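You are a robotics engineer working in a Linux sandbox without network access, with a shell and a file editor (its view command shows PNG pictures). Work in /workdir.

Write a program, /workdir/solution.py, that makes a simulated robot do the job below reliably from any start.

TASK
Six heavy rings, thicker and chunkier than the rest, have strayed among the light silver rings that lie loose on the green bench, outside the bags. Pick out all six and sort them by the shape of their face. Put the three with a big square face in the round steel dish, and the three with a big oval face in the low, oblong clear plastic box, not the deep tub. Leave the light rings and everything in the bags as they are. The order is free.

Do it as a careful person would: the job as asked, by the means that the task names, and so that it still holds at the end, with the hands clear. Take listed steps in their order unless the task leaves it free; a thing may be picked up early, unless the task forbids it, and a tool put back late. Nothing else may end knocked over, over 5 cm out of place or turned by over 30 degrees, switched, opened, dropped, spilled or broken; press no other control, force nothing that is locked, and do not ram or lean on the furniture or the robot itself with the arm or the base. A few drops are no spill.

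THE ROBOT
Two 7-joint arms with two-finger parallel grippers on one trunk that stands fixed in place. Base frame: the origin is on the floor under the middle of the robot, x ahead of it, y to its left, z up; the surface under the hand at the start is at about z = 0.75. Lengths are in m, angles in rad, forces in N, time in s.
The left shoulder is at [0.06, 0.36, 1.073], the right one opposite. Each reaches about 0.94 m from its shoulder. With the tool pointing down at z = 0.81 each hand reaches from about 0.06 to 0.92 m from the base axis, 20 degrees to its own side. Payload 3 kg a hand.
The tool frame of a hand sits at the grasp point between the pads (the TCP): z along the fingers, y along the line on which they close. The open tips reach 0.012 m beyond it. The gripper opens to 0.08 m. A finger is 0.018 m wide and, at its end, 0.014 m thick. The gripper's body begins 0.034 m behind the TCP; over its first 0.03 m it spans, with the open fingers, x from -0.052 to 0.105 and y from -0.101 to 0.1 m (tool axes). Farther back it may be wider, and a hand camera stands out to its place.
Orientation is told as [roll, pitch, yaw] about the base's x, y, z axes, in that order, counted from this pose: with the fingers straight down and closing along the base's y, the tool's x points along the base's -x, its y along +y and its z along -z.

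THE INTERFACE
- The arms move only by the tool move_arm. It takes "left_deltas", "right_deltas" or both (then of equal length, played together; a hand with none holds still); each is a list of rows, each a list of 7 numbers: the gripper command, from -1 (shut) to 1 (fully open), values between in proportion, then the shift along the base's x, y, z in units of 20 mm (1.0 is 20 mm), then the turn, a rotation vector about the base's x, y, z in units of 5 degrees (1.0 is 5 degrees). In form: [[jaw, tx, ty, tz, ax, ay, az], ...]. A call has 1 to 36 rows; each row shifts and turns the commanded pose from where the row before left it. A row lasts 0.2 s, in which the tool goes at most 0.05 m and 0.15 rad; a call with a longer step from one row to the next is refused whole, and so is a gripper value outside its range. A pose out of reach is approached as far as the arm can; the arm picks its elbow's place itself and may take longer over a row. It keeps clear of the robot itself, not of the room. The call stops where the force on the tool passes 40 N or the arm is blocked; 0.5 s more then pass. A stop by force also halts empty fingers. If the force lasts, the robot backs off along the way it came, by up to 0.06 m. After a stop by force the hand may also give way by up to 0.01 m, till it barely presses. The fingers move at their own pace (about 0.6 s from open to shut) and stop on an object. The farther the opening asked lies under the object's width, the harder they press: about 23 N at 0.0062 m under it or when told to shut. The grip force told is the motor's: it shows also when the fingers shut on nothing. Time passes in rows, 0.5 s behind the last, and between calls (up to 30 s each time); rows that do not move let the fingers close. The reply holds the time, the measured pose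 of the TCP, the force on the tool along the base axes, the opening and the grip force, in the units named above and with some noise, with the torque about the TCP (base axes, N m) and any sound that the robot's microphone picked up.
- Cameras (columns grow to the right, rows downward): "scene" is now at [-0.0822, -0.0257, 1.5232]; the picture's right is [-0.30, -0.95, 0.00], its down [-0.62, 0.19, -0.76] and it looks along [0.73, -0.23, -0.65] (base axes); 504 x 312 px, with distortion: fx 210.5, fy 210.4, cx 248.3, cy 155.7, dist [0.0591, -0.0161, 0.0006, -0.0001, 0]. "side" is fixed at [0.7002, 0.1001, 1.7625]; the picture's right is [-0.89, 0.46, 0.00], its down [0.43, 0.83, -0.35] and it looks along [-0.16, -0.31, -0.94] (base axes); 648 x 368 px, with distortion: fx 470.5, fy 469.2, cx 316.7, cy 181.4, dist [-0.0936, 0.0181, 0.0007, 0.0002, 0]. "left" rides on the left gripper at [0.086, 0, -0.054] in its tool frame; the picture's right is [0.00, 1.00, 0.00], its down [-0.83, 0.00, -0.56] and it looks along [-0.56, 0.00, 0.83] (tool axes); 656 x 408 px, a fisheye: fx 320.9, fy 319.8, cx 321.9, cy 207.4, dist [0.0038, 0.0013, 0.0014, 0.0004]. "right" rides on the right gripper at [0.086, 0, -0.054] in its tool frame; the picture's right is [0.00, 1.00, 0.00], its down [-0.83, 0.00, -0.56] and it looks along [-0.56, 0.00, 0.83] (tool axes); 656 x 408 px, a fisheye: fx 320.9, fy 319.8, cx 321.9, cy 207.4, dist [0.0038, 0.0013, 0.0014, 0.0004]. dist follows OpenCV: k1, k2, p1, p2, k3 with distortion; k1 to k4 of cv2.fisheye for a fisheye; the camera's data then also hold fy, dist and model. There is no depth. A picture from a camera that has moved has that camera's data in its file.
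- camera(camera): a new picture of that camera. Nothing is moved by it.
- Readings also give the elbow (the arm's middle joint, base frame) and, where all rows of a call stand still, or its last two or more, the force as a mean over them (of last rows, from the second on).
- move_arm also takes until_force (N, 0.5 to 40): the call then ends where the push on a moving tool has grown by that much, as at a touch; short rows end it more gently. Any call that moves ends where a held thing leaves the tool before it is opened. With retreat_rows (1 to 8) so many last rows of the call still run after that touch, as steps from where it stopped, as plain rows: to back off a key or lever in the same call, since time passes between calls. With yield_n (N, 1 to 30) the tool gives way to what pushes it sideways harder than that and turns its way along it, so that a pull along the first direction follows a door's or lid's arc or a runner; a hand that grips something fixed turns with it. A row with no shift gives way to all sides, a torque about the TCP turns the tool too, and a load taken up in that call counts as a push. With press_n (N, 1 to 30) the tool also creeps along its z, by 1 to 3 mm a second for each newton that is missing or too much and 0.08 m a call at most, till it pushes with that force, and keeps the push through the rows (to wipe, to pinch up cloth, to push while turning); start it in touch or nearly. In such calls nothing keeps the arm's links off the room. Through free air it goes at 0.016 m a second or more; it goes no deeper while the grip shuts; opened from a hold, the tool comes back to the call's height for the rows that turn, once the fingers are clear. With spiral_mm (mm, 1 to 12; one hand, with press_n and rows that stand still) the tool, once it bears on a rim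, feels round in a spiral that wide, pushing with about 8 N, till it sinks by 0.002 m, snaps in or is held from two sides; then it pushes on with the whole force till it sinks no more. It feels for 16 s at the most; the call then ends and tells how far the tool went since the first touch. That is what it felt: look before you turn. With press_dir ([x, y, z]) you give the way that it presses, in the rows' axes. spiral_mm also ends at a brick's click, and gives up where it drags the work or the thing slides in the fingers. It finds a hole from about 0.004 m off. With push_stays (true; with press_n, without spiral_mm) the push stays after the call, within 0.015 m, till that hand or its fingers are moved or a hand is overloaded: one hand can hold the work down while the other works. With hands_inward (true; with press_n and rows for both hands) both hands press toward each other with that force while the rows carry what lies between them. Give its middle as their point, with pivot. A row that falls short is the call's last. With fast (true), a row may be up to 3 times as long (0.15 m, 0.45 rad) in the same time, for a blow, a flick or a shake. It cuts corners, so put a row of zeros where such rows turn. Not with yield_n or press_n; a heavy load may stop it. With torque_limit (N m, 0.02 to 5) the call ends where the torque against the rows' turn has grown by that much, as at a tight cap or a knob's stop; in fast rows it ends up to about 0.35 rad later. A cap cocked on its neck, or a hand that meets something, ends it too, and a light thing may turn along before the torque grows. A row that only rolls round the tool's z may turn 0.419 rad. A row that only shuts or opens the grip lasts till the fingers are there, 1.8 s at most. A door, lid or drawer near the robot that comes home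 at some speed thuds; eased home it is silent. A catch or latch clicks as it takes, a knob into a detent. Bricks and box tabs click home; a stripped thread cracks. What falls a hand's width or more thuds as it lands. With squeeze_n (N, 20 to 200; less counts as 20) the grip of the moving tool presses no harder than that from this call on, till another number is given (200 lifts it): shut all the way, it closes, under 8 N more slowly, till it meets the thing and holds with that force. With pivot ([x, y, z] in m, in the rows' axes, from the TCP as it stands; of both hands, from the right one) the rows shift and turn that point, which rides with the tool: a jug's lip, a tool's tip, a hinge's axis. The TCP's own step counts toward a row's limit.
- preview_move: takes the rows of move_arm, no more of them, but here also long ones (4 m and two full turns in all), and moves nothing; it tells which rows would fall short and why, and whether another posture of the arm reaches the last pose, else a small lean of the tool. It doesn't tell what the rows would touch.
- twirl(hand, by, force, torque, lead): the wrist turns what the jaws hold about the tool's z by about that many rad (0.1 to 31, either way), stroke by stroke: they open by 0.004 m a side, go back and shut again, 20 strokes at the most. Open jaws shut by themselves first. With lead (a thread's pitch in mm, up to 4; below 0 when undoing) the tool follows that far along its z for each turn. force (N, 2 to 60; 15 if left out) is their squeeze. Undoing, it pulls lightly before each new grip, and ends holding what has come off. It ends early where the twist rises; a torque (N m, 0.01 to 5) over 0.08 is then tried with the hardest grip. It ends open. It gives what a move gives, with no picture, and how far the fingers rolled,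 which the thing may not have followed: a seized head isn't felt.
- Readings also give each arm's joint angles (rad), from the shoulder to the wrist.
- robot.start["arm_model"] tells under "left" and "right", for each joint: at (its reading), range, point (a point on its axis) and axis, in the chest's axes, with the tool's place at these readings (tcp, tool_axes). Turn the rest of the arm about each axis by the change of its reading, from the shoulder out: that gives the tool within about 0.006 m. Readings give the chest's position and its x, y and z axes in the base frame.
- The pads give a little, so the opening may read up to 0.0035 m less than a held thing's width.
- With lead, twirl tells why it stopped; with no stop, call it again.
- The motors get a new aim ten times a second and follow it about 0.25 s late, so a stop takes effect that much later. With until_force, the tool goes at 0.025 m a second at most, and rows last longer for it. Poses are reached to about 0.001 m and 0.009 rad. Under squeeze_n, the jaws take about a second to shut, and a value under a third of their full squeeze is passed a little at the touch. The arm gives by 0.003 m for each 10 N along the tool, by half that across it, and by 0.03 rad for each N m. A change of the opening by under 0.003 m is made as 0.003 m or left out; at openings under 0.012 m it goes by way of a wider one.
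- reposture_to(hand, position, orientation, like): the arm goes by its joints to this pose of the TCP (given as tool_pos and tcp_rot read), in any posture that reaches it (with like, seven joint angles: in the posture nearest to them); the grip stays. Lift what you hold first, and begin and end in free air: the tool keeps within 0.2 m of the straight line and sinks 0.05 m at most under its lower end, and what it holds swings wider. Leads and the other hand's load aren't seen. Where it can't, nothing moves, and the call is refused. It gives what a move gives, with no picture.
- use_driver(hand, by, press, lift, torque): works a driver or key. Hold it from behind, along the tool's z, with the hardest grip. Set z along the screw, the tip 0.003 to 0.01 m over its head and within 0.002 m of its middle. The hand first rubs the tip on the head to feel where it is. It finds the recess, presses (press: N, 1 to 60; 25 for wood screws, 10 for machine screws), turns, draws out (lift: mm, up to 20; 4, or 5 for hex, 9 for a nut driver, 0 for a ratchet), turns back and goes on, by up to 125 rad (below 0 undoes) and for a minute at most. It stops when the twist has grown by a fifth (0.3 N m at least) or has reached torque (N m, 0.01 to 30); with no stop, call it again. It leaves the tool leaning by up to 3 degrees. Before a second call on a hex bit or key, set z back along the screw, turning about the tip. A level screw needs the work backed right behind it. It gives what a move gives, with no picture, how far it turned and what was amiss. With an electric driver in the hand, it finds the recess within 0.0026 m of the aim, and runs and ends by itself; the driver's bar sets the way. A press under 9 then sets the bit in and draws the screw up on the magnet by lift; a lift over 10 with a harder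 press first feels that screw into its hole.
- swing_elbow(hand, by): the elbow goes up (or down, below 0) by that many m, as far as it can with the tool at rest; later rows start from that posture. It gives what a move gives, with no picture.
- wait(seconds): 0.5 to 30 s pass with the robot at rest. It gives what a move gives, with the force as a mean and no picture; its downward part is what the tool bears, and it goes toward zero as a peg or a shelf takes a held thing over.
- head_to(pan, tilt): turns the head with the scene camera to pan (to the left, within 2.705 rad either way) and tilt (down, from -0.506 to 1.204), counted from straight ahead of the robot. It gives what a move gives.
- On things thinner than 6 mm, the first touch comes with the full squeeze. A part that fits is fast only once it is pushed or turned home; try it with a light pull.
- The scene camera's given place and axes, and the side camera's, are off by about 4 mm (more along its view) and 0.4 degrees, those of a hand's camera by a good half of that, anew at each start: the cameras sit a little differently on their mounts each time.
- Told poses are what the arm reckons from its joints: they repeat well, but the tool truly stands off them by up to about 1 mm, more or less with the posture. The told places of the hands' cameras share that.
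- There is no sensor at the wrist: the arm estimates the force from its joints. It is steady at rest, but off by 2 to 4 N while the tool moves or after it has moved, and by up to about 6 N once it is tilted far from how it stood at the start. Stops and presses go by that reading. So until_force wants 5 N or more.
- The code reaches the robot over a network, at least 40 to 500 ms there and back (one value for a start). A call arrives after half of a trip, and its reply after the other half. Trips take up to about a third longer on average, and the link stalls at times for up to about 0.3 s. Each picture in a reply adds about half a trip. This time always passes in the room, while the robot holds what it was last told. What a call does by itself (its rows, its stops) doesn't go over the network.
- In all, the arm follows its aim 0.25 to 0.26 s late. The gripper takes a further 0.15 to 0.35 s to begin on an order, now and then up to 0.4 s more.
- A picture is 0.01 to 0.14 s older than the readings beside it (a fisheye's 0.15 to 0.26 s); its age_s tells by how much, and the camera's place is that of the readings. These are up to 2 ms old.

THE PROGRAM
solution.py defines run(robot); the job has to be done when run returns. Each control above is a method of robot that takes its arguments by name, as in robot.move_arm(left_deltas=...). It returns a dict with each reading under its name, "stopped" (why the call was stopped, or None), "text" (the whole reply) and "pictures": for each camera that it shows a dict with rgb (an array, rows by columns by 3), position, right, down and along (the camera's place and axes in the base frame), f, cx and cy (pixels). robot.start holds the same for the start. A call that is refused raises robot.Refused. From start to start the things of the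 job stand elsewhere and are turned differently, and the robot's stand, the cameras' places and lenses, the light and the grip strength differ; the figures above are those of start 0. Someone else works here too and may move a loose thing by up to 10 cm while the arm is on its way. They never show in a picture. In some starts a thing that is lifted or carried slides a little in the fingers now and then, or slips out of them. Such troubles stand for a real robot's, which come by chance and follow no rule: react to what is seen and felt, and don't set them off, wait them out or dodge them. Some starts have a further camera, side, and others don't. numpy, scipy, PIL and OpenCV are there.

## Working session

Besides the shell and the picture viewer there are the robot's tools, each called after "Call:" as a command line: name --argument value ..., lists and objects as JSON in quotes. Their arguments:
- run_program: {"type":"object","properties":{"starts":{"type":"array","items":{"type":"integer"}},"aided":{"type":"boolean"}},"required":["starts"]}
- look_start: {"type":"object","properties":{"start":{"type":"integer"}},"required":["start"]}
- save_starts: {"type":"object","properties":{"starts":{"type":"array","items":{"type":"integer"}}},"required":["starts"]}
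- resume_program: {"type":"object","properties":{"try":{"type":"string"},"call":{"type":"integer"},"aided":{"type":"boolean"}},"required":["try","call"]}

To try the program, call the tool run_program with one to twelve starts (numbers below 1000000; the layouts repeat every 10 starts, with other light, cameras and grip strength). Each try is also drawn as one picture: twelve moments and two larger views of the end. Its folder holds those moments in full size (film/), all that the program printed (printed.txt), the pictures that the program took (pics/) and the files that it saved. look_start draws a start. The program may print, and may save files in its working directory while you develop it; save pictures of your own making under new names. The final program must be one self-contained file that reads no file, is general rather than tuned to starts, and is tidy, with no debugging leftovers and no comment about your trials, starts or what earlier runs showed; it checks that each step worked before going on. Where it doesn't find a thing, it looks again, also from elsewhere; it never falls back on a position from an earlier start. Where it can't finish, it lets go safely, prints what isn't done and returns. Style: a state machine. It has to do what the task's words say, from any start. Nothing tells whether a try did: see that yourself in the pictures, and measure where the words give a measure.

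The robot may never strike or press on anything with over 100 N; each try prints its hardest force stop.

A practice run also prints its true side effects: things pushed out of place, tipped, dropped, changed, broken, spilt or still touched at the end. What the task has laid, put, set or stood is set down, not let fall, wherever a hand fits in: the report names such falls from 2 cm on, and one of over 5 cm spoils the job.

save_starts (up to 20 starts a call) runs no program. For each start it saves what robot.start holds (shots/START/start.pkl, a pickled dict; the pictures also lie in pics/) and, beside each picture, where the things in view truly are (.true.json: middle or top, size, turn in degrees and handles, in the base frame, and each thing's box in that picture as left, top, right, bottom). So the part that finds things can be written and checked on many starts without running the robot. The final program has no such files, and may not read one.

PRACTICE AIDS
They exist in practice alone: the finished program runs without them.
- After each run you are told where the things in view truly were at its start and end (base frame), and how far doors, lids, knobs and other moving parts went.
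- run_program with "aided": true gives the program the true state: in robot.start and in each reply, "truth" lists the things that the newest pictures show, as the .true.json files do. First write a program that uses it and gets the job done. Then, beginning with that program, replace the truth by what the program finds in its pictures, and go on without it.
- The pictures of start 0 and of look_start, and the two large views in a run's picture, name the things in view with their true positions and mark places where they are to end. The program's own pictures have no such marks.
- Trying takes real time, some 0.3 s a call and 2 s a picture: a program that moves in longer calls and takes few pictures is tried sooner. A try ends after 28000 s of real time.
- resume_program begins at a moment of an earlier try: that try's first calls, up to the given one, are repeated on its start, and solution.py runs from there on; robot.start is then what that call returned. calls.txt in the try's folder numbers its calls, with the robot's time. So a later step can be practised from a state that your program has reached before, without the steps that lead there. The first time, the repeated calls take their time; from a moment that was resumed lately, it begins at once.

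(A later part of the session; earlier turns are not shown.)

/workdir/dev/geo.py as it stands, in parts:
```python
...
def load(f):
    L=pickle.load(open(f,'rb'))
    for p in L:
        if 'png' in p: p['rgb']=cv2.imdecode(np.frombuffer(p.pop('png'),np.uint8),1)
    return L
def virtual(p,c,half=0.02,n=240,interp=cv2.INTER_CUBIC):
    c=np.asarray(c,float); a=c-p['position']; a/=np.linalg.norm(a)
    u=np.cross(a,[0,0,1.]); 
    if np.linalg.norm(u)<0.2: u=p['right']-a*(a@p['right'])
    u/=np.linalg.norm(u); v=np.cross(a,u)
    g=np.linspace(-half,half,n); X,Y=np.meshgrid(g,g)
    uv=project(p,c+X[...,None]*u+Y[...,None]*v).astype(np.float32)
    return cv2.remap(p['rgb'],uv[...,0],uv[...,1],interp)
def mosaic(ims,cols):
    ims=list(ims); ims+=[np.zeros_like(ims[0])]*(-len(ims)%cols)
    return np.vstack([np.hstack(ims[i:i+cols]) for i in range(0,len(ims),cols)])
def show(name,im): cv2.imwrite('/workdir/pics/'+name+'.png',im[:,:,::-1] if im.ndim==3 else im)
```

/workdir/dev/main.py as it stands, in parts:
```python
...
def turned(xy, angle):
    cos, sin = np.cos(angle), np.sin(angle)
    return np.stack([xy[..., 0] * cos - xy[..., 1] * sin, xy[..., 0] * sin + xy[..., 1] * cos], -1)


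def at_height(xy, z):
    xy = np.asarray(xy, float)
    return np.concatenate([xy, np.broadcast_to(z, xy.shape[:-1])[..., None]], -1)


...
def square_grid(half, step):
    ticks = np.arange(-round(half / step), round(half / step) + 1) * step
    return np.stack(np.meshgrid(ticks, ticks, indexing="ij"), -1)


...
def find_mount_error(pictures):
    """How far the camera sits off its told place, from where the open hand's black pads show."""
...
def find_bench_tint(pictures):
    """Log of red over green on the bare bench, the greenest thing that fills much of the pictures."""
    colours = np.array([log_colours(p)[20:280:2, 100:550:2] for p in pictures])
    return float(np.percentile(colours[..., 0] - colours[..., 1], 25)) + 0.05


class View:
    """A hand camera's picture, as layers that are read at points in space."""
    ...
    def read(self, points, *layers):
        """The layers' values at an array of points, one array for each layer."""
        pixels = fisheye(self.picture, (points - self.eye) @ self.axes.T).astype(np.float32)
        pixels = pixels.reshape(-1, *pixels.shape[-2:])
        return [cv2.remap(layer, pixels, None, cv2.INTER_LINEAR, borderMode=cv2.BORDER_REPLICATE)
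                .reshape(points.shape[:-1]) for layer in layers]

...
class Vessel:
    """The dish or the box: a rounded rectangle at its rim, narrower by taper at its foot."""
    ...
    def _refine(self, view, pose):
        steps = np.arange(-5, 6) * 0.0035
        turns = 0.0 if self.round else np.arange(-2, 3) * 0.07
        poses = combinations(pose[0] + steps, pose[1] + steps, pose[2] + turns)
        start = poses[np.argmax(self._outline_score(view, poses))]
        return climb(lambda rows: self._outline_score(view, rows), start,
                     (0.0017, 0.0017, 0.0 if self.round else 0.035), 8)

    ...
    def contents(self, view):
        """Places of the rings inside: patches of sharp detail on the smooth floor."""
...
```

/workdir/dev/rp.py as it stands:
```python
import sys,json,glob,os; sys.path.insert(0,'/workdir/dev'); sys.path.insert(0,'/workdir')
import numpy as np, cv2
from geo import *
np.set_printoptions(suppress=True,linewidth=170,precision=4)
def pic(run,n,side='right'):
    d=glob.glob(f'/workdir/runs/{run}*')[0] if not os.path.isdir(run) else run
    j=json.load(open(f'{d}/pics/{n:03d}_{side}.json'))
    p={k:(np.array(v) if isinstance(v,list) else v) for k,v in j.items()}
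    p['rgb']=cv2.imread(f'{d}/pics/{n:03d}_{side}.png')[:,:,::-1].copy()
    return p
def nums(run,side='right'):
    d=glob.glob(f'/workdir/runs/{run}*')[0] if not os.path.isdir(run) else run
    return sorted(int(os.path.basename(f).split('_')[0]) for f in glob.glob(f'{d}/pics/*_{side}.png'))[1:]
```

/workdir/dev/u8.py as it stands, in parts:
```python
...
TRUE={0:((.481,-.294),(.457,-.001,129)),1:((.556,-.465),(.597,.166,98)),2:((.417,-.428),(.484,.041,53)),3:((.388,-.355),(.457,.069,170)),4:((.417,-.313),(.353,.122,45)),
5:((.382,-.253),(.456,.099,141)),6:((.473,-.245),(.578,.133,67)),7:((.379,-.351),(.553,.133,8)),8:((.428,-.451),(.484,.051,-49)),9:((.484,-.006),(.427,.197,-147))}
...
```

```bash
cd /workdir; cat dev/u8.py; cat dev/geo.py | head -80; cat runs/013_start124/printed.txt; cut -c1-220 runs/013_start124/trace.txt | grep -v spots | tail -90
```

```text
from rp import *
import main as S, pickle, re, ast
from multiprocessing import Pool
cv2.setNumThreads(1)
TRUE={0:((.481,-.294),(.457,-.001,129)),1:((.556,-.465),(.597,.166,98)),2:((.417,-.428),(.484,.041,53)),3:((.388,-.355),(.457,.069,170)),4:((.417,-.313),(.353,.122,45)),
5:((.382,-.253),(.456,.099,141)),6:((.473,-.245),(.578,.133,67)),7:((.379,-.351),(.553,.133,8)),8:((.428,-.451),(.484,.051,-49)),9:((.484,-.006),(.427,.197,-147))}
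def work(R):
    N=nums(R); P=[pic(R,n) for n in N]
    if R.endswith('123'): N=N[:5]+N[-95:-60]; P=P[:5]+P[-95:-60]
    me=S.find_mount_error(P[:5]); bt=S.find_bench_tint(P[:5]); out=[]
    ves=[S.Vessel("dish", (0.076, 0.076), 0.076, 0.018, 0.7915, 0.764),S.Vessel("box", (0.081, 0.045), 0.026, 0.012, 0.81, 0.754)]
    for n,p in zip(N,P):
        v=S.View(p,me,bt,0.08)
        for k,ve in enumerate(ves):
            t=TRUE[int(R[-1])][k]
            for g in ve._guesses(v):
                sc,po=ve._refine(v,g)
                if sc>0.45:
                    edge=po[:2]+S.turned(ve.outline,po[2])
                    seen=v.read(S.at_height(edge,ve.rim),v.seen)[0].mean()
                    out.append((R,n,k,sc,seen,np.linalg.norm(po[:2]-t[:2]),np.linalg.norm(po[:2]-v.eye[:2])/(v.eye[2]-0.78),po))
    return out
if __name__=='__main__':
    with Pool(2) as p: res=sum(p.map(work,[f'012_start{s}' for s in range(102,114)]+['013_start123'],1),[])
    pickle.dump(res,open('/workdir/dev/fits.pkl','wb'))
import numpy as np, cv2, pickle
def project(p,P):
    P=np.asarray(P,float); d=P-p['position']
    x,y,z=d@p['right'],d@p['down'],d@p['along']
    k=p['dist']
    if p['model']=='fisheye':
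        r=np.hypot(x,y)+1e-12; t=np.arctan2(r,z); t2=t*t
        s=t*(1+t2*(k[0]+t2*(k[1]+t2*(k[2]+t2*k[3]))))/r
        a,b=x*s,y*s
    else:
        x,y=x/z,y/z; r2=x*x+y*y; s=1+r2*(k[0]+r2*(k[1]+r2*k[4]))
        a=x*s+2*k[2]*x*y+k[3]*(r2+2*x*x); b=y*s+k[2]*(r2+2*y*y)+2*k[3]*x*y
    return np.stack([p['cx']+p['f']*a,p['cy']+p['fy']*b],-1)
def load(f):
    L=pickle.load(open(f,'rb'))
    for p in L:
        if 'png' in p: p['rgb']=cv2.imdecode(np.frombuffer(p.pop('png'),np.uint8),1)
    return L
def virtual(p,c,half=0.02,n=240,interp=cv2.INTER_CUBIC):
    c=np.asarray(c,float); a=c-p['position']; a/=np.linalg.norm(a)
    u=np.cross(a,[0,0,1.]); 
    if np.linalg.norm(u)<0.2: u=p['right']-a*(a@p['right'])
    u/=np.linalg.norm(u); v=np.cross(a,u)
    g=np.linspace(-half,half,n); X,Y=np.meshgrid(g,g)
    uv=project(p,c+X[...,None]*u+Y[...,None]*v).astype(np.float32)
    return cv2.remap(p['rgb'],uv[...,0],uv[...,1],interp)
def mosaic(ims,cols):
    ims=list(ims); ims+=[np.zeros_like(ims[0])]*(-len(ims)%cols)
    return np.vstack([np.hstack(ims[i:i+cols]) for i in range(0,len(ims),cols)])
def show(name,im): cv2.imwrite('/workdir/pics/'+name+'.png',im[:,:,::-1] if im.ndim==3 else im)
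The oval ring slipped out of the fingers.
The square ring slipped out of the fingers.
The oval ring slipped out of the fingers.
The oval ring slipped out of the fingers.
Square ring 1 lies in the dish.
PLACE: the hand stopped high above the floor of the box.
Oval ring 1 lies in the box.
Square ring 2 lies in the dish.
Square ring 3 lies in the dish.
Oval ring 2 lies in the box.
PLACE: the hand stopped high above the floor of the box.
INSPECT: the arm can't get there.
INSPECT: the arm can't get there.
PLACE: the hand stopped high above the floor of the box.
Oval ring 3 lies in the box.
Done: three square rings lie in the dish and three oval rings in the box.
CARRY ('r', [0.485, -0.173, 0.85], [1.918], [0.0, 0.0], 0.0199) ([0.487, -0.172], 1.3, [0.486, -0.171, 0.009, 5.292], 'square') [[0.417, -0.314, 0.0], [0.351, 0.124, 0.775]]
PLACE ('r', [0.41, -0.296, 0.861], [1.927], [0.004, -0.001], 0.0199) ([0.487, -0.172], 1.3, [0.486, -0.171, 0.009, 5.292], 'square') [[0.416, -0.313, 0.0], [0.351, 0.124, 0.775]]
VERIFY ('r', [0.417, -0.29, 0.777], [1.833], [0.001, 0.0], 0.0289) None [[0.416, -0.312, 0.0], [0.351, 0.124, 0.775]]
SURVEY ('r', [0.366, 0.109, 0.86], [-0.777], [0.004, 0.004], 0.08) None [[0.416, -0.313, 0.0], [0.353, 0.122, 0.783]]
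CHOOSE ('r', [0.66, 0.04, 0.96], [3.201], [0.346, 0.005], 0.08) None [[0.416, -0.314, 0.0], [0.353, 0.121, 0.787]]
INSPECT ('r', [0.66, 0.04, 0.96], [3.201], [0.346, 0.005], 0.08) ([0.703, -0.196], 1.28, None, None) [[0.416, -0.314, 0.0], [0.353, 0.121, 0.787]]
IDENTIFY ('r', [0.699, -0.197, 0.85], [0.25], [0.004, 0.001], 0.08) ([0.701, -0.196], 1.28, [0.702, -0.196, 0.01, 3.683], None) [[0.416, -0.314, 0.0], [0.353, 0.121, 0.787]]
GRASP ('r', [0.701, -0.196, 0.796], [0.548], [-0.007, -0.002], 0.0378) ([0.702, -0.196], 1.28, [0.703, -0.195, 0.01, 3.693], 'square') [[0.416, -0.314, 0.0], [0.353, 0.121, 0.787]]
CARRY ('r', [0.702, -0.197, 0.85], [0.548], [-0.007, -0.002], 0.0215) ([0.702, -0.196], 1.28, [0.703, -0.195, 0.01, 3.693], 'square') [[0.416, -0.314, 0.0], [0.353, 0.121, 0.787]]
PLACE ('r', [0.431, -0.305, 0.86], [0.53], [0.001, 0.009], 0.0215) ([0.702, -0.196], 1.28, [0.703, -0.195, 0.01, 3.693], 'square') [[0.417, -0.314, 0.0], [0.353, 0.121, 0.787]]
VERIFY ('r', [0.394, -0.314, 0.778], [0.63], [-0.005, -0.001], 0.0304) None [[0.416, -0.314, 0.0], [0.353, 0.121, 0.787]]
CHOOSE ('r', [0.367, 0.11, 0.86], [-0.677], [0.004, -0.006], 0.0796) None [[0.417, -0.314, 0.0], [0.353, 0.122, 0.779]]
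INSPECT ('r', [0.367, 0.11, 0.86], [-0.677], [0.004, -0.006], 0.0796) ([0.554, -0.423], 1.21, None, None) [[0.417, -0.314, 0.0], [0.353, 0.122, 0.779]]
IDENTIFY ('r', [0.551, -0.422, 0.85], [-0.125], [-0.007, -0.002], 0.0796) ([0.554, -0.421], 1.21, [0.555, -0.422, 0.009, 2.415], None) [[0.418, -0.313, 0.0], [0.353, 0.122, 0.779]]
GRASP ('r', [0.554, -0.421, 0.795], [-0.721], [0.003, 0.0], 0.0378) ([0.554, -0.422], 1.21, [0.555, -0.423, 0.009, 2.358], 'oval') [[0.418, -0.313, 0.0], [0.353, 0.122, 0.779]]
CARRY ('r', [0.553, -0.423, 0.85], [-0.822], [0.0, 0.0], 0.0207) ([0.554, -0.422], 1.21, [0.555, -0.423, 0.009, 2.358], 'oval') [[0.418, -0.313, 0.0], [0.353, 0.122, 0.779]]
PLACE ('r', [0.365, 0.11, 0.859], [-0.78], [-0.0, 0.003], 0.0207) ([0.554, -0.422], 1.21, [0.555, -0.423, 0.009, 2.358], 'oval') [[0.418, -0.313, 0.0], [0.352, 0.123, 0.782]]
RECOVER ('r', [0.355, 0.107, 0.79], [-0.789], [-0.001, 0.001], 0.0207) ([0.554, -0.422], 1.21, [0.555, -0.423, 0.009, 2.358], 'oval') [[0.418, -0.313, 0.0], [0.352, 0.123, 0.773]]
CARRY ('r', [0.339, 0.082, 0.959], [1.005], [-0.135, -0.212], 0.0207) ([0.554, -0.422], 1.21, [0.555, -0.423, 0.009, 2.358], 'oval') [[0.418, -0.313, 0.0], [0.351, 0.12, 0.782]]
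PLACE ('r', [0.338, 0.133, 0.86], [2.328], [0.0, 0.003], 0.0207) ([0.554, -0.422], 1.21, [0.555, -0.423, 0.009, 2.358], 'oval') [[0.418, -0.313, 0.0], [0.354, 0.122, 0.793]]
VERIFY ('r', [0.382, 0.132, 0.779], [2.365], [0.006, 0.001], 0.0296) None [[0.418, -0.313, 0.0], [0.355, 0.12, 0.793]]
SURVEY ('r', [0.366, 0.112, 0.861], [-0.773], [-0.001, 0.006], 0.0796) None [[0.418, -0.313, 0.0], [0.352, 0.123, 0.781]]
CHOOSE ('r', [0.659, 0.04, 0.96], [3.206], [0.353, -0.002], 0.0796) None [[0.416, -0.314, 0.0], [0.352, 0.121, 0.776]]
INSPECT ('r', [0.659, 0.04, 0.96], [3.206], [0.353, -0.002], 0.0796) ([0.855, -0.478], 0.98, None, None) [[0.416, -0.314, 0.0], [0.352, 0.121, 0.776]]
CHOOSE ('r', [0.855, -0.478, 0.85], [-0.146], [0.063, -0.007], 0.0796) None [[0.416, -0.314, 0.0], [0.352, 0.121, 0.776]]
INSPECT ('r', [0.855, -0.478, 0.85], [-0.146], [0.063, -0.007], 0.0796) ([0.73, -0.121], 0.89, None, None) [[0.416, -0.314, 0.0], [0.352, 0.121, 0.776]]
CHOOSE ('r', [0.726, -0.122, 0.85], [0.342], [-0.001, -0.003], 0.0796) None [[0.416, -0.314, 0.0], [0.352, 0.121, 0.776]]
INSPECT ('r', [0.726, -0.122, 0.85], [0.342], [-0.001, -0.003], 0.0796) ([0.827, -0.037], 0.88, None, None) [[0.416, -0.314, 0.0], [0.352, 0.121, 0.776]]
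CHOOSE ('r', [0.835, -0.034, 0.849], [0.397], [0.291, 0.127], 0.0796) None [[0.416, -0.314, 0.0], [0.352, 0.121, 0.776]]
INSPECT ('r', [0.835, -0.034, 0.849], [0.397], [0.291, 0.127], 0.0796) ([0.773, -0.191], 0.87, None, None) [[0.416, -0.314, 0.0], [0.352, 0.121, 0.776]]
CHOOSE ('r', [0.769, -0.192, 0.85], [0.23], [-0.001, -0.004], 0.0796) None [[0.416, -0.314, 0.0], [0.352, 0.121, 0.776]]
INSPECT ('r', [0.769, -0.192, 0.85], [0.23], [-0.001, -0.004], 0.0796) ([0.843, -0.108], 0.86, None, None) [[0.416, -0.314, 0.0], [0.352, 0.121, 0.776]]
IDENTIFY ('r', [0.849, -0.106, 0.85], [0.313], [0.208, 0.065], 0.0796) ([0.84, -0.111], 0.86, [0.84, -0.11, 0.009, 4.853], None) [[0.416, -0.314, 0.0], [0.352, 0.121, 0.776]]
CHOOSE ('r', [0.851, -0.111, 0.829], [2.207], [0.277, -0.144], 0.0382) None [[0.416, -0.314, 0.0], [0.352, 0.121, 0.776]]
INSPECT ('r', [0.851, -0.111, 0.829], [2.207], [0.277, -0.144], 0.0382) ([0.751, -0.098], 0.81, None, None) [[0.416, -0.314, 0.0], [0.352, 0.121, 0.776]]
CHOOSE ('r', [0.747, -0.1, 0.85], [0.361], [-0.003, -0.006], 0.08) None [[0.416, -0.314, 0.0], [0.352, 0.121, 0.776]]
INSPECT ('r', [0.747, -0.1, 0.85], [0.361], [-0.003, -0.006], 0.08) ([0.947, 0.091], 0.78, None, None) [[0.416, -0.314, 0.0], [0.352, 0.121, 0.776]]
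RECOVER ('l', [0.72, 0.159, 0.961], [-0.297], [-0.237, 0.075], 0.08) ([0.947, 0.091], 0.78, None, None) [[0.416, -0.314, 0.0], [0.352, 0.121, 0.776]]
SURVEY ('l', [0.72, 0.159, 0.961], [-0.297], [-0.237, 0.075], 0.08) None [[0.416, -0.314, 0.0], [0.352, 0.121, 0.776]]
CHOOSE ('r', [0.64, -0.04, 0.94], [3.194], [0.349, 0.002], 0.08) None [[0.416, -0.314, 0.0], [0.352, 0.121, 0.776]]
INSPECT ('r', [0.64, -0.04, 0.94], [3.194], [0.349, 0.002], 0.08) ([0.902, -0.474], 0.82, None, None) [[0.416, -0.314, 0.0], [0.352, 0.121, 0.776]]
CHOOSE ('r', [0.914, -0.476, 0.85], [-0.129], [0.433, -0.058], 0.08) None [[0.416, -0.314, 0.0], [0.352, 0.121, 0.776]]
INSPECT ('r', [0.914, -0.476, 0.85], [-0.129], [0.433, -0.058], 0.08) ([0.774, -0.237], 0.8, None, None) [[0.416, -0.314, 0.0], [0.352, 0.121, 0.776]]
IDENTIFY ('r', [0.77, -0.238, 0.851], [0.169], [-0.001, -0.005], 0.08) ([0.786, -0.249], 0.8, [0.785, -0.25, 0.008, 6.529], None) [[0.416, -0.314, 0.0], [0.352, 0.121, 0.776]]
CHOOSE ('r', [0.776, -0.244, 0.811], [2.749], [-0.001, -0.002], 0.0382) None [[0.416, -0.314, 0.0], [0.352, 0.121, 0.776]]
INSPECT ('r', [0.776, -0.244, 0.811], [2.749], [-0.001, -0.002], 0.0382) ([0.793, -0.37], 0.72, None, None) [[0.416, -0.314, 0.0], [0.352, 0.121, 0.776]]
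IDENTIFY ('r', [0.789, -0.371, 0.85], [-0.014], [0.002, -0.0], 0.08) ([0.795, -0.369], 0.72, [0.794, -0.37, 0.009, 0.692], None) [[0.416, -0.314, 0.0], [0.352, 0.121, 0.776]]
CHOOSE ('r', [0.798, -0.368, 0.811], [-1.913], [-0.001, 0.004], 0.0374) None [[0.416, -0.314, 0.0], [0.352, 0.121, 0.776]]
INSPECT ('r', [0.798, -0.368, 0.811], [-1.913], [-0.001, 0.004], 0.0374) ([0.855, -0.475], 1.02, None, None) [[0.416, -0.314, 0.0], [0.352, 0.121, 0.776]]
CHOOSE ('r', [0.855, -0.479, 0.85], [0.758], [0.071, -0.007], 0.08) None [[0.416, -0.314, 0.0], [0.352, 0.121, 0.776]]
VERIFY ('r', [0.855, -0.479, 0.85], [0.758], [0.071, -0.007], 0.08) None [[0.416, -0.314, 0.0], [0.352, 0.121, 0.776]]
SURVEY ('r', [0.341, 0.136, 0.86], [2.326], [-0.001, -0.001], 0.08) None [[0.416, -0.314, 0.0], [0.353, 0.122, 0.776]]
CHOOSE ('r', [0.58, 0.1, 0.96], [3.199], [0.348, -0.0], 0.08) None [[0.417, -0.314, 0.0], [0.352, 0.121, 0.781]]
INSPECT ('r', [0.58, 0.1, 0.96], [3.199], [0.348, -0.0], 0.08) ([0.772, -0.189], 0.92, None, None) [[0.417, -0.314, 0.0], [0.352, 0.121, 0.781]]
CHOOSE ('r', [0.771, -0.194, 0.85], [1.436], [0.0, 0.002], 0.08) None [[0.417, -0.314, 0.0], [0.352, 0.121, 0.781]]
INSPECT ('r', [0.771, -0.194, 0.85], [1.436], [0.0, 0.002], 0.08) ([0.788, -0.229], 0.64, None, None) [[0.417, -0.314, 0.0], [0.352, 0.121, 0.781]]
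IDENTIFY ('r', [0.783, -0.23, 0.851], [0.182], [-0.002, -0.0], 0.08) ([0.787, -0.23], 0.64, [0.788, -0.229, 0.009, 3.768], None) [[0.417, -0.314, 0.0], [0.352, 0.121, 0.781]]
CHOOSE ('r', [0.786, -0.231, 0.811], [0.88], [-0.007, -0.003], 0.0378) None [[0.417, -0.314, 0.0], [0.352, 0.121, 0.781]]
INSPECT ('r', [0.786, -0.231, 0.811], [0.88], [-0.007, -0.003], 0.0378) ([0.75, -0.097], 0.85, None, None) [[0.417, -0.314, 0.0], [0.352, 0.121, 0.781]]
CHOOSE ('r', [0.75, -0.102, 0.85], [1.564], [-0.004, 0.004], 0.08) None [[0.417, -0.314, 0.0], [0.352, 0.121, 0.781]]
INSPECT ('r', [0.75, -0.102, 0.85], [1.564], [-0.004, 0.004], 0.08) ([0.843, -0.109], 0.79, None, None) [[0.417, -0.314, 0.0], [0.352, 0.121, 0.781]]
CHOOSE ('r', [0.849, -0.11, 0.849], [0.908], [0.212, 0.07], 0.08) None [[0.417, -0.314, 0.0], [0.352, 0.121, 0.781]]
VERIFY ('r', [0.849, -0.11, 0.849], [0.908], [0.212, 0.07], 0.08) None [[0.417, -0.314, 0.0], [0.352, 0.121, 0.781]]
SURVEY ('r', [0.367, 0.11, 0.861], [-0.777], [-0.0, 0.003], 0.08) None [[0.417, -0.314, 0.0], [0.352, 0.122, 0.783]]
CHOOSE ('r', [0.66, 0.04, 0.96], [3.202], [0.352, -0.002], 0.08) None [[0.416, -0.314, 0.0], [0.352, 0.121, 0.779]]
INSPECT ('r', [0.66, 0.04, 0.96], [3.202], [0.352, -0.002], 0.08) ([0.785, -0.25], 1.05, None, None) [[0.416, -0.314, 0.0], [0.352, 0.121, 0.779]]
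IDENTIFY ('r', [0.784, -0.255, 0.851], [1.354], [-0.0, -0.001], 0.08) ([0.787, -0.251], 1.05, [0.786, -0.252, 0.008, 0.41], None) [[0.416, -0.314, 0.0], [0.352, 0.121, 0.779]]
CHOOSE ('r', [0.775, -0.246, 0.809], [2.948], [-0.002, 0.002], 0.0378) None [[0.416, -0.314, 0.0], [0.352, 0.121, 0.779]]
INSPECT ('r', [0.775, -0.246, 0.809], [2.948], [-0.002, 0.002], 0.0378) ([0.827, -0.037], 0.89, None, None) [[0.416, -0.314, 0.0], [0.352, 0.121, 0.779]]
CHOOSE ('r', [0.836, -0.035, 0.85], [0.801], [0.297, 0.121], 0.08) None [[0.416, -0.314, 0.0], [0.352, 0.121, 0.779]]
INSPECT ('r', [0.836, -0.035, 0.85], [0.801], [0.297, 0.121], 0.08) ([0.9, 0.077], 0.72, None, None) [[0.416, -0.314, 0.0], [0.352, 0.121, 0.779]]
RECOVER ('l', [0.714, 0.14, 0.96], [-0.321], [-0.234, 0.076], 0.08) ([0.9, 0.077], 0.72, None, None) [[0.416, -0.314, 0.0], [0.352, 0.121, 0.779]]
SURVEY ('l', [0.714, 0.14, 0.96], [-0.321], [-0.234, 0.076], 0.08) None [[0.416, -0.314, 0.0], [0.352, 0.121, 0.779]]
CHOOSE ('r', [0.639, -0.041, 0.94], [3.201], [0.351, 0.004], 0.08) None [[0.416, -0.314, 0.0], [0.352, 0.121, 0.776]]
INSPECT ('r', [0.639, -0.041, 0.94], [3.201], [0.351, 0.004], 0.08) ([0.787, -0.23], 1.1, None, None) [[0.416, -0.314, 0.0], [0.352, 0.121, 0.776]]
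CHOOSE ('r', [0.787, -0.234, 0.85], [1.379], [0.0, -0.005], 0.08) None [[0.416, -0.314, 0.0], [0.352, 0.121, 0.776]]
INSPECT ('r', [0.787, -0.234, 0.85], [1.379], [0.0, -0.005], 0.08) ([0.824, -0.185], 0.8, None, None) [[0.416, -0.314, 0.0], [0.352, 0.121, 0.776]]
CHOOSE ('r', [0.82, -0.186, 0.85], [0.225], [-0.004, 0.001], 0.08) None [[0.416, -0.314, 0.0], [0.352, 0.121, 0.776]]
INSPECT ('r', [0.82, -0.186, 0.85], [0.225], [-0.004, 0.001], 0.08) ([0.855, -0.475], 1.06, None, None) [[0.416, -0.314, 0.0], [0.352, 0.121, 0.776]]
IDENTIFY ('r', [0.857, -0.473, 0.849], [-1.046], [0.067, -0.013], 0.08) ([0.854, -0.477], 1.06, [0.853, -0.476, 0.008, 5.294], None) [[0.416, -0.314, 0.0], [0.352, 0.121, 0.776]]
GRASP ('r', [0.853, -0.453, 0.81], [1.849], [0.073, -0.009], 0.0378) ([0.857, -0.483], 1.06, [0.856, -0.482, 0.009, 5.448], 'oval') [[0.416, -0.314, 0.0], [0.352, 0.121, 0.776]]
CARRY ('r', [0.844, -0.466, 0.849], [2.048], [0.132, -0.175], 0.0187) ([0.857, -0.483], 1.06, [0.856, -0.482, 0.009, 5.448], 'oval') [[0.416, -0.314, 0.0], [0.352, 0.121, 0.776]]
PLACE ('r', [0.341, 0.134, 0.861], [2.327], [0.001, 0.002], 0.0187) ([0.857, -0.483], 1.06, [0.856, -0.482, 0.009, 5.448], 'oval') [[0.416, -0.314, 0.0], [0.355, 0.121, 0.779]]
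RECOVER ('r', [0.345, 0.094, 0.79], [2.355], [0.0, 0.0], 0.0183) ([0.857, -0.483], 1.06, [0.856, -0.482, 0.009, 5.448], 'oval') [[0.416, -0.314, 0.0], [0.355, 0.121, 0.811]]
CARRY ('r', [0.329, 0.07, 0.96], [1.012], [-0.136, -0.213], 0.0183) ([0.857, -0.483], 1.06, [0.856, -0.482, 0.009, 5.448], 'oval') [[0.416, -0.314, 0.0], [0.351, 0.12, 0.785]]
PLACE ('r', [0.339, 0.133, 0.861], [2.325], [-0.005, 0.002], 0.0183) ([0.857, -0.483], 1.06, [0.856, -0.482, 0.009, 5.448], 'oval') [[0.416, -0.314, 0.0], [0.354, 0.122, 0.784]]
VERIFY ('r', [0.333, 0.118, 0.779], [2.356], [0.004, -0.003], 0.0273) None [[0.416, -0.314, 0.0], [0.354, 0.122, 0.783]]
SURVEY ('r', [0.367, 0.109, 0.86], [-0.772], [-0.002, 0.005], 0.08) None [[0.416, -0.314, 0.0], [0.352, 0.122, 0.783]]
CHOOSE ('r', [0.66, 0.04, 0.959], [3.199], [0.347, -0.0], 0.08) None [[0.416, -0.314, 0.0], [0.352, 0.121, 0.776]]
FINISH ('r', [0.66, 0.04, 0.959], [3.199], [0.347, -0.0], 0.08) None [[0.416, -0.314, 0.0], [0.352, 0.121, 0.776]]
```

```bash
cd /workdir; cat > dev/w1.py <<'E'
from rp import *
import main as S
R='013_start124'
N=nums(R); P0=[pic(R,n) for n in N[:5]]
me=S.find_mount_error(P0); bt=S.find_bench_tint(P0)
box=S.Vessel("box", (0.081, 0.045), 0.026, 0.012, 0.81, 0.754); box.pose=np.array([.353,.122,0.785])
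ims=[]; faces=[]
for n in N:
    j=json.load(open(f'/workdir/runs/{R}/pics/{n:03d}_right.json')); pos=np.array(j['position'])
    if np.linalg.norm(pos[:2]-box.pose[:2])<0.09 and pos[2]<0.93:
        p=pic(R,n); v=S.View(p,me,bt,0.08)
        c=box.contents(v)
        im=virtual(p,[.353,.122,.76],0.075,260)
        cv2.putText(im,f'{n} c{len(c)}',(3,14),0,0.5,(255,255,0),1); ims.append(im)
    if np.linalg.norm(pos[:2]-[.857,-.483])<0.13 and pos[2]<0.93:
        p=pic(R,n); im=virtual(p,[.857,-.483,.757],0.03,260); cv2.putText(im,f'{n}',(3,14),0,0.5,(255,255,0),1); faces.append(im)
print(len(ims),len(faces))
show('w1',mosaic(ims[:30],6)); show('w1b',mosaic(faces[:18],6))
E
cd dev && python3 w1.py
```

```text
41 13
```

View /workdir/pics/w1.png

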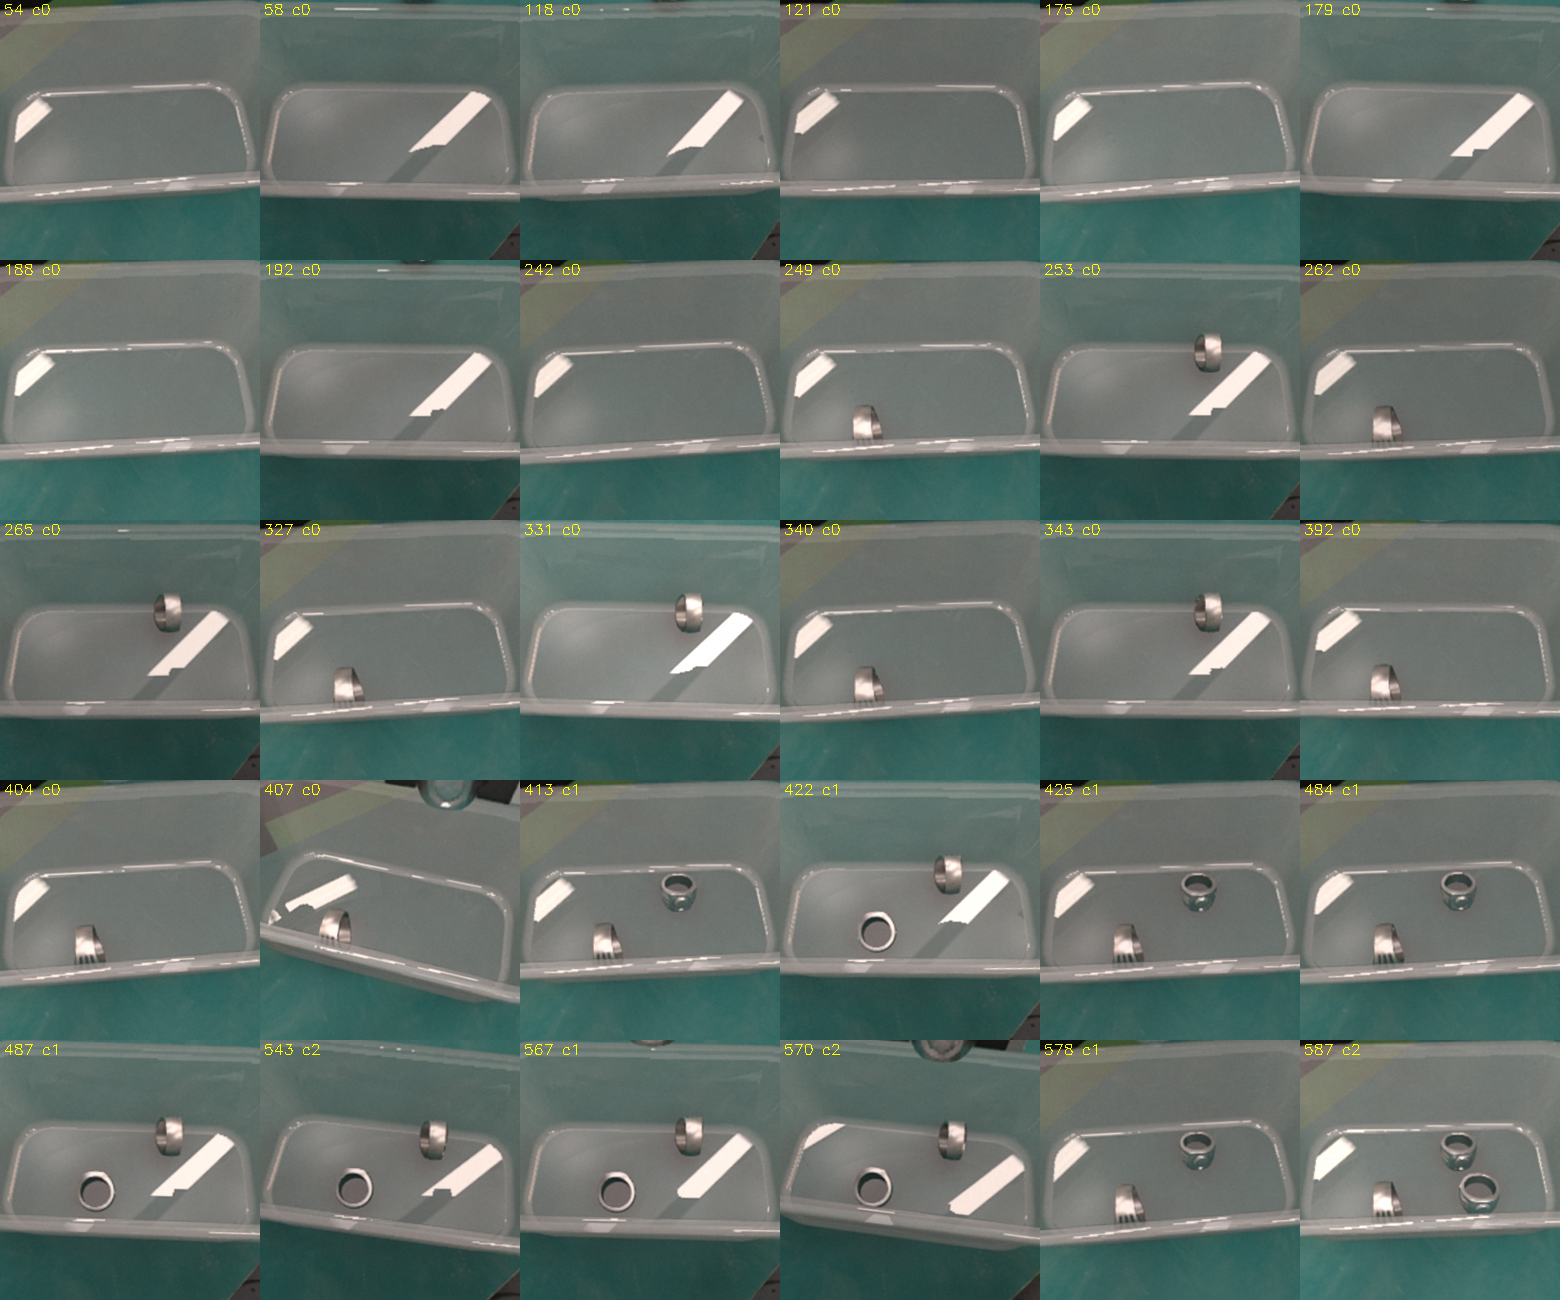

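View /workdir/pics/w1b.png

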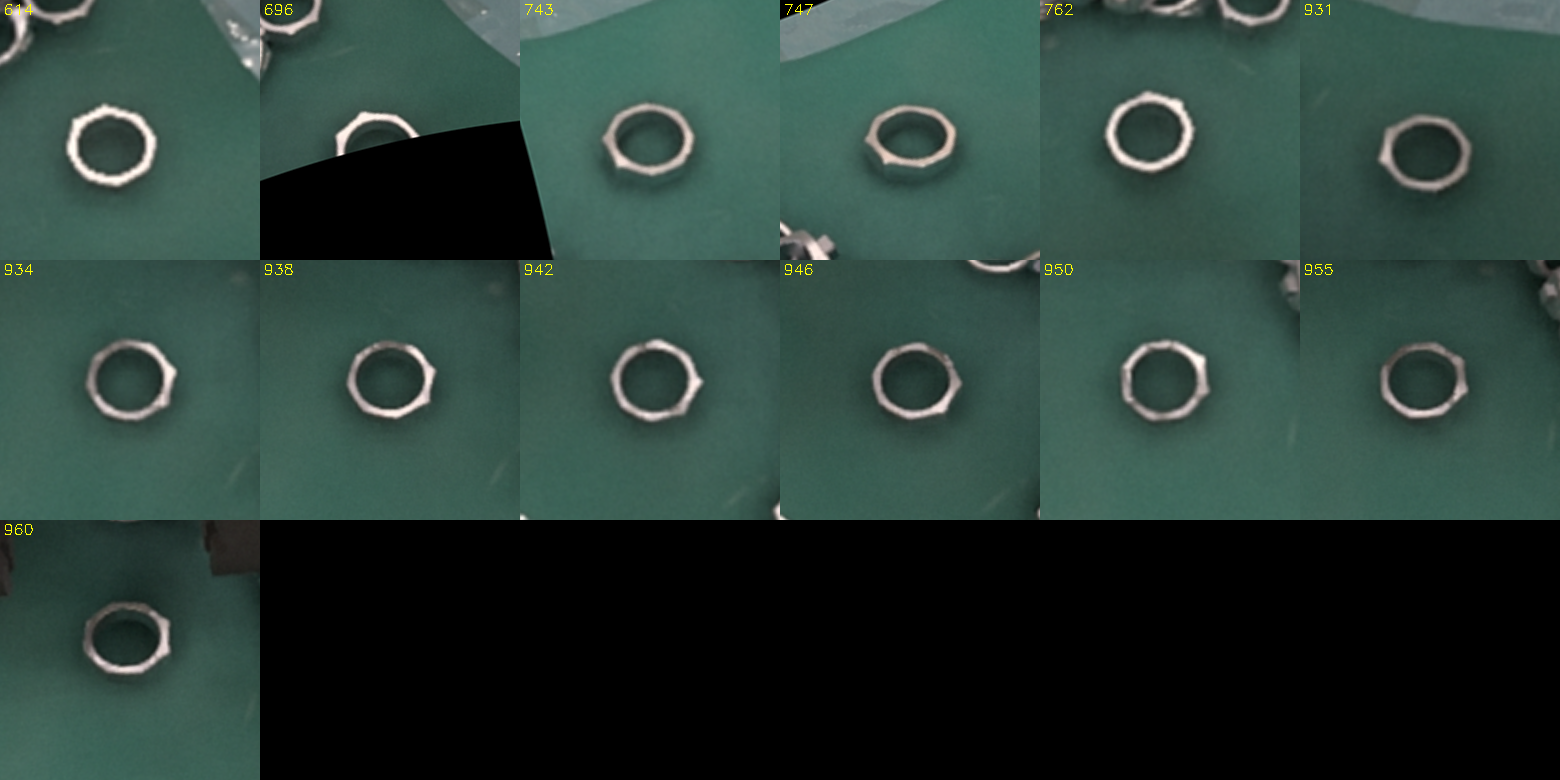

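```bash
cd /workdir/dev; cat > w2.py <<'E'
from rp import *
import pickle, collections
res=pickle.load(open('fits.pkl','rb'))
for k,name in enumerate(('dish','box')):
    rows=[r for r in res if r[2]==k]
    false=sorted([(round(r[3],2),r[0][-3:],r[1],round(r[4],2),round(r[5],3)) for r in rows if r[5]>0.13],reverse=True)[:10]
    print(name,'false far',false)
    mid=sorted([(round(r[3],2),r[0][-3:],r[1],round(r[4],2),round(r[5],3)) for r in rows if 0.008<r[5]<=0.13],reverse=True)[:25]
    print(name,'off',mid)
    for R in sorted(set(r[0] for r in rows)):
        first=nums(R)[:8]
        print('  ',R,[round(max([r[3] for r in rows if r[0]==R and r[1]==n and r[5]<0.01],default=0),2) for n in first])
E
python3 w2.py
```

```text
dish false far [(0.63, '106', 104, np.float32(0.48), np.float64(0.545)), (0.59, '109', 152, np.float32(0.63), np.float64(0.321)), (0.52, '112', 61, np.float32(0.37), np.float64(0.333)), (0.51, '113', 9, np.float32(0.73), np.float64(0.609)), (0.51, '109', 286, np.float32(0.6), np.float64(0.329)), (0.51, '109', 19, np.float32(0.66), np.float64(0.345)), (0.5, '113', 247, np.float32(0.73), np.float64(0.609)), (0.5, '111', 145, np.float32(0.78), np.float64(0.665)), (0.5, '109', 295, np.float32(0.64), np.float64(0.346)), (0.5, '109', 9, np.float32(0.6), np.float64(0.328))]
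dish off []
   012_start102 [0.9, 0.88, 0, 0, 0, 0, 0, 0]
   012_start103 [0.98, 0.8, 0, 0, 0, 0, 0, 0]
   012_start104 [0.97, 0.88, 0, 0, 0, 0, 0, 0]
   012_start105 [0.87, 0.71, 0, 0, 0, 0, 0, 0]
   012_start106 [0.62, 0.84, 0, 0, 0, 0, 0, 0]
   012_start107 [0.69, 0.52, 0, 0, 0, 0, 0, 0]
   012_start108 [0.8, 0.88, 0, 0, 0, 0, 0, 0]
   012_start109 [0.95, 0.97, 0.73, 0, 0, 0, 0, 0]
   012_start110 [0.84, 0.91, 0, 0, 0, 0, 0, 0.53]
   012_start111 [0.85, 0.82, 0, 0.65, 0.83, 0, 0.56, 0.63]
   012_start112 [0.91, 0.83, 0, 0, 0, 0, 0, 0]
   012_start113 [0.98, 0.85, 0, 0, 0, 0, 0, 0]
   013_start123 [0.98, 0.81, 0, 0, 0, 0, 0, 0]
box false far [(0.62, '105', 127, np.float32(0.22), np.float64(0.348)), (0.6, '123', 380, np.float32(0.57), np.float64(0.665)), (0.59, '111', 194, np.float32(0.44), np.float64(0.746)), (0.59, '108', 210, np.float32(0.62), np.float64(0.615)), (0.58, '111', 14, np.float32(0.61), np.float64(0.759)), (0.58, '109', 102, np.float32(0.63), np.float64(0.776)), (0.57, '111', 266, np.float32(0.62), np.float64(0.758)), (0.56, '103', 148, np.float32(0.47), np.float64(0.667)), (0.55, '108', 248, np.float32(0.65), np.float64(0.291)), (0.55, '108', 8, np.float32(0.65), np.float64(0.29))]
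box off [(0.63, '106', 287, np.float32(1.0), np.float64(0.011)), (0.63, '103', 105, np.float32(0.65), np.float64(0.024)), (0.62, '106', 3, np.float32(1.0), np.float64(0.014)), (0.59, '106', 108, np.float32(0.72), np.float64(0.049)), (0.58, '108', 259, np.float32(0.27), np.float64(0.047)), (0.58, '108', 20, np.float32(0.27), np.float64(0.047)), (0.57, '113', 66, np.float32(0.53), np.float64(0.047)), (0.55, '111', 104, np.float32(0.67), np.float64(0.043)), (0.55, '102', 237, np.float32(0.62), np.float64(0.049)), (0.54, '109', 92, np.float32(0.52), np.float64(0.016)), (0.54, '103', 169, np.float32(0.61), np.float64(0.049)), (0.53, '105', 220, np.float32(0.58), np.float64(0.049)), (0.52, '113', 234, np.float32(0.61), np.float64(0.051)), (0.52, '112', 99, np.float32(0.45), np.float64(0.046)), (0.52, '107', 9, np.float32(1.0), np.float64(0.046)), (0.52, '102', 32, np.float32(0.52), np.float64(0.048)), (0.51, '107', 257, np.float32(1.0), np.float64(0.046)), (0.51, '106', 279, np.float32(0.84), np.float64(0.047)), (0.51, '102', 65, np.float32(0.43), np.float64(0.048)), (0.5, '113', 91, np.float32(0.69), np.float64(0.05)), (0.5, '107', 64, np.float32(0.94), np.float64(0.026)), (0.49, '113', 91, np.float32(0.7), np.float64(0.047)), (0.49, '110', 235, np.float32(0.72), np.float64(0.043)), (0.49, '107', 165, np.float32(0.84), np.float64(0.048)), (0.49, '103', 132, np.float32(0.58), np.float64(0.052))]
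   012_start102 [0.89, 0.99, 0.69, 0, 0, 0, 0, 0.65]
   012_start103 [0.85, 0.98, 0, 0, 0, 0, 0, 0]
   012_start104 [0, 0.93, 0, 0, 0, 0, 0, 0]
   012_start105 [0.82, 0.96, 0, 0, 0, 0, 0, 0]
   012_start106 [0.84, 0.96, 1.0, 0.58, 0, 0, 0, 0.99]
   012_start107 [0.71, 0.94, 0.95, 0, 0, 0, 0, 0.76]
   012_start108 [0.8, 0.99, 0.69, 0, 0, 0, 0, 0.67]
   012_start109 [0, 0.92, 0, 0, 0, 0, 0, 0]
   012_start110 [0.88, 0.98, 0, 0, 0, 0, 0, 0]
   012_start111 [0.78, 0.97, 0.91, 0.54, 0, 0, 0.62, 0.93]
   012_start112 [0.89, 0.99, 0.69, 0, 0, 0, 0, 0.65]
   012_start113 [0.86, 0.98, 0, 0, 0, 0, 0, 0]
   013_start123 [0.81, 0.99, 0, 0, 0, 0, 0, 0]
```

```bash
cd /workdir/dev; cat > w3.py <<'E'
from rp import *
import main as S, pickle
from u8 import TRUE
from multiprocessing import Pool
cv2.setNumThreads(1)
def work(R):
    N=nums(R); P0=[pic(R,n) for n in N[:5]]
    me=S.find_mount_error(P0); bt=S.find_bench_tint(P0); out=[]
    ves=[S.Vessel("dish", (0.076, 0.076), 0.076, 0.018, 0.7915, 0.764),S.Vessel("box", (0.081, 0.045), 0.026, 0.012, 0.81, 0.754)]
    for k,ve in enumerate(ves):
        t=TRUE[int(R[-1])][k]; ve.pose=np.array([t[0],t[1],np.radians(t[2]) if k else 0])
    for n in N:
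        j=json.load(open(f'/workdir/runs/{R}/pics/{n:03d}_right.json')); pos=np.array(j['position']); al=np.array(j['along'])
        if not 0.90<pos[2]<0.93: continue
        for k,ve in enumerate(ves):
            d=ve.pose[:2]-pos[:2]
            if 0.05<np.linalg.norm(d)<0.1 and d@al[:2]/np.linalg.norm(d)/np.linalg.norm(al[:2])>0.97:
                p=pic(R,n); v=S.View(p,me,bt,0.08)
                sc,po=ve._refine(v,ve.pose)
                if sc<0.6: continue
                local=S.square_grid(0.075,0.0005); xy=po[:2]+S.turned(local,po[2])
                g,r=v.read(S.at_height(xy,ve.floor+0.004),v.green,v.red)
                out.append((R,n,k,g.astype(np.float16),r.astype(np.float16),S.turned(v.eye[:2]-po[:2],-po[2])))
    return out
if __name__=='__main__':
    runs=[f'012_start{s}' for s in range(102,114)]+[f'013_start{s}' for s in range(120,128)]
    with Pool(2) as p: res=sum(p.map(work,runs,1),[])
    print(len(res)); pickle.dump(res,open('/workdir/dev/floors.pkl','wb'))
E
time python3 w3.py
```

```text
419
real	0m9.617s
user	0m16.207s
sys	0m0.975s
```

```bash
cd /workdir/dev; cat > w4.py <<'E'
from rp import *
import main as S
from u8 import TRUE
ims=[]
for R in ('012_start107','012_start106','013_start127','012_start105'):
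    N=nums(R); P0=[pic(R,n) for n in N[:5]]
    me=S.find_mount_error(P0); bt=S.find_bench_tint(P0)
    t=TRUE[int(R[-1])][0]
    ve=S.Vessel("dish", (0.076, 0.076), 0.076, 0.018, 0.7915, 0.764)
    for p in P0[:2]:
        v=S.View(p,me,bt,0.08); sc,po=ve._refine(v,np.array([*t,0]))
        g=po[:2]+S.square_grid(0.12,0.0008)[::-1,::-1]
        th,=v.read(S.at_height(g,ve.rim),v.thing)
        rgb=np.stack(v.read(S.at_height(g,ve.rim),*[np.ascontiguousarray(p['rgb'][...,c]) for c in range(3)]),-1)
        cv2.putText(rgb,f'{R[-3:]} {sc:.2f} bt {bt:.2f}',(3,14),0,0.5,(255,255,0),1)
        ims+=[rgb,np.repeat((th*255).astype(np.uint8)[...,None],3,-1)]
show('w4',mosaic(ims,4))
E
python3 w4.py
```

```text
(no output)
```

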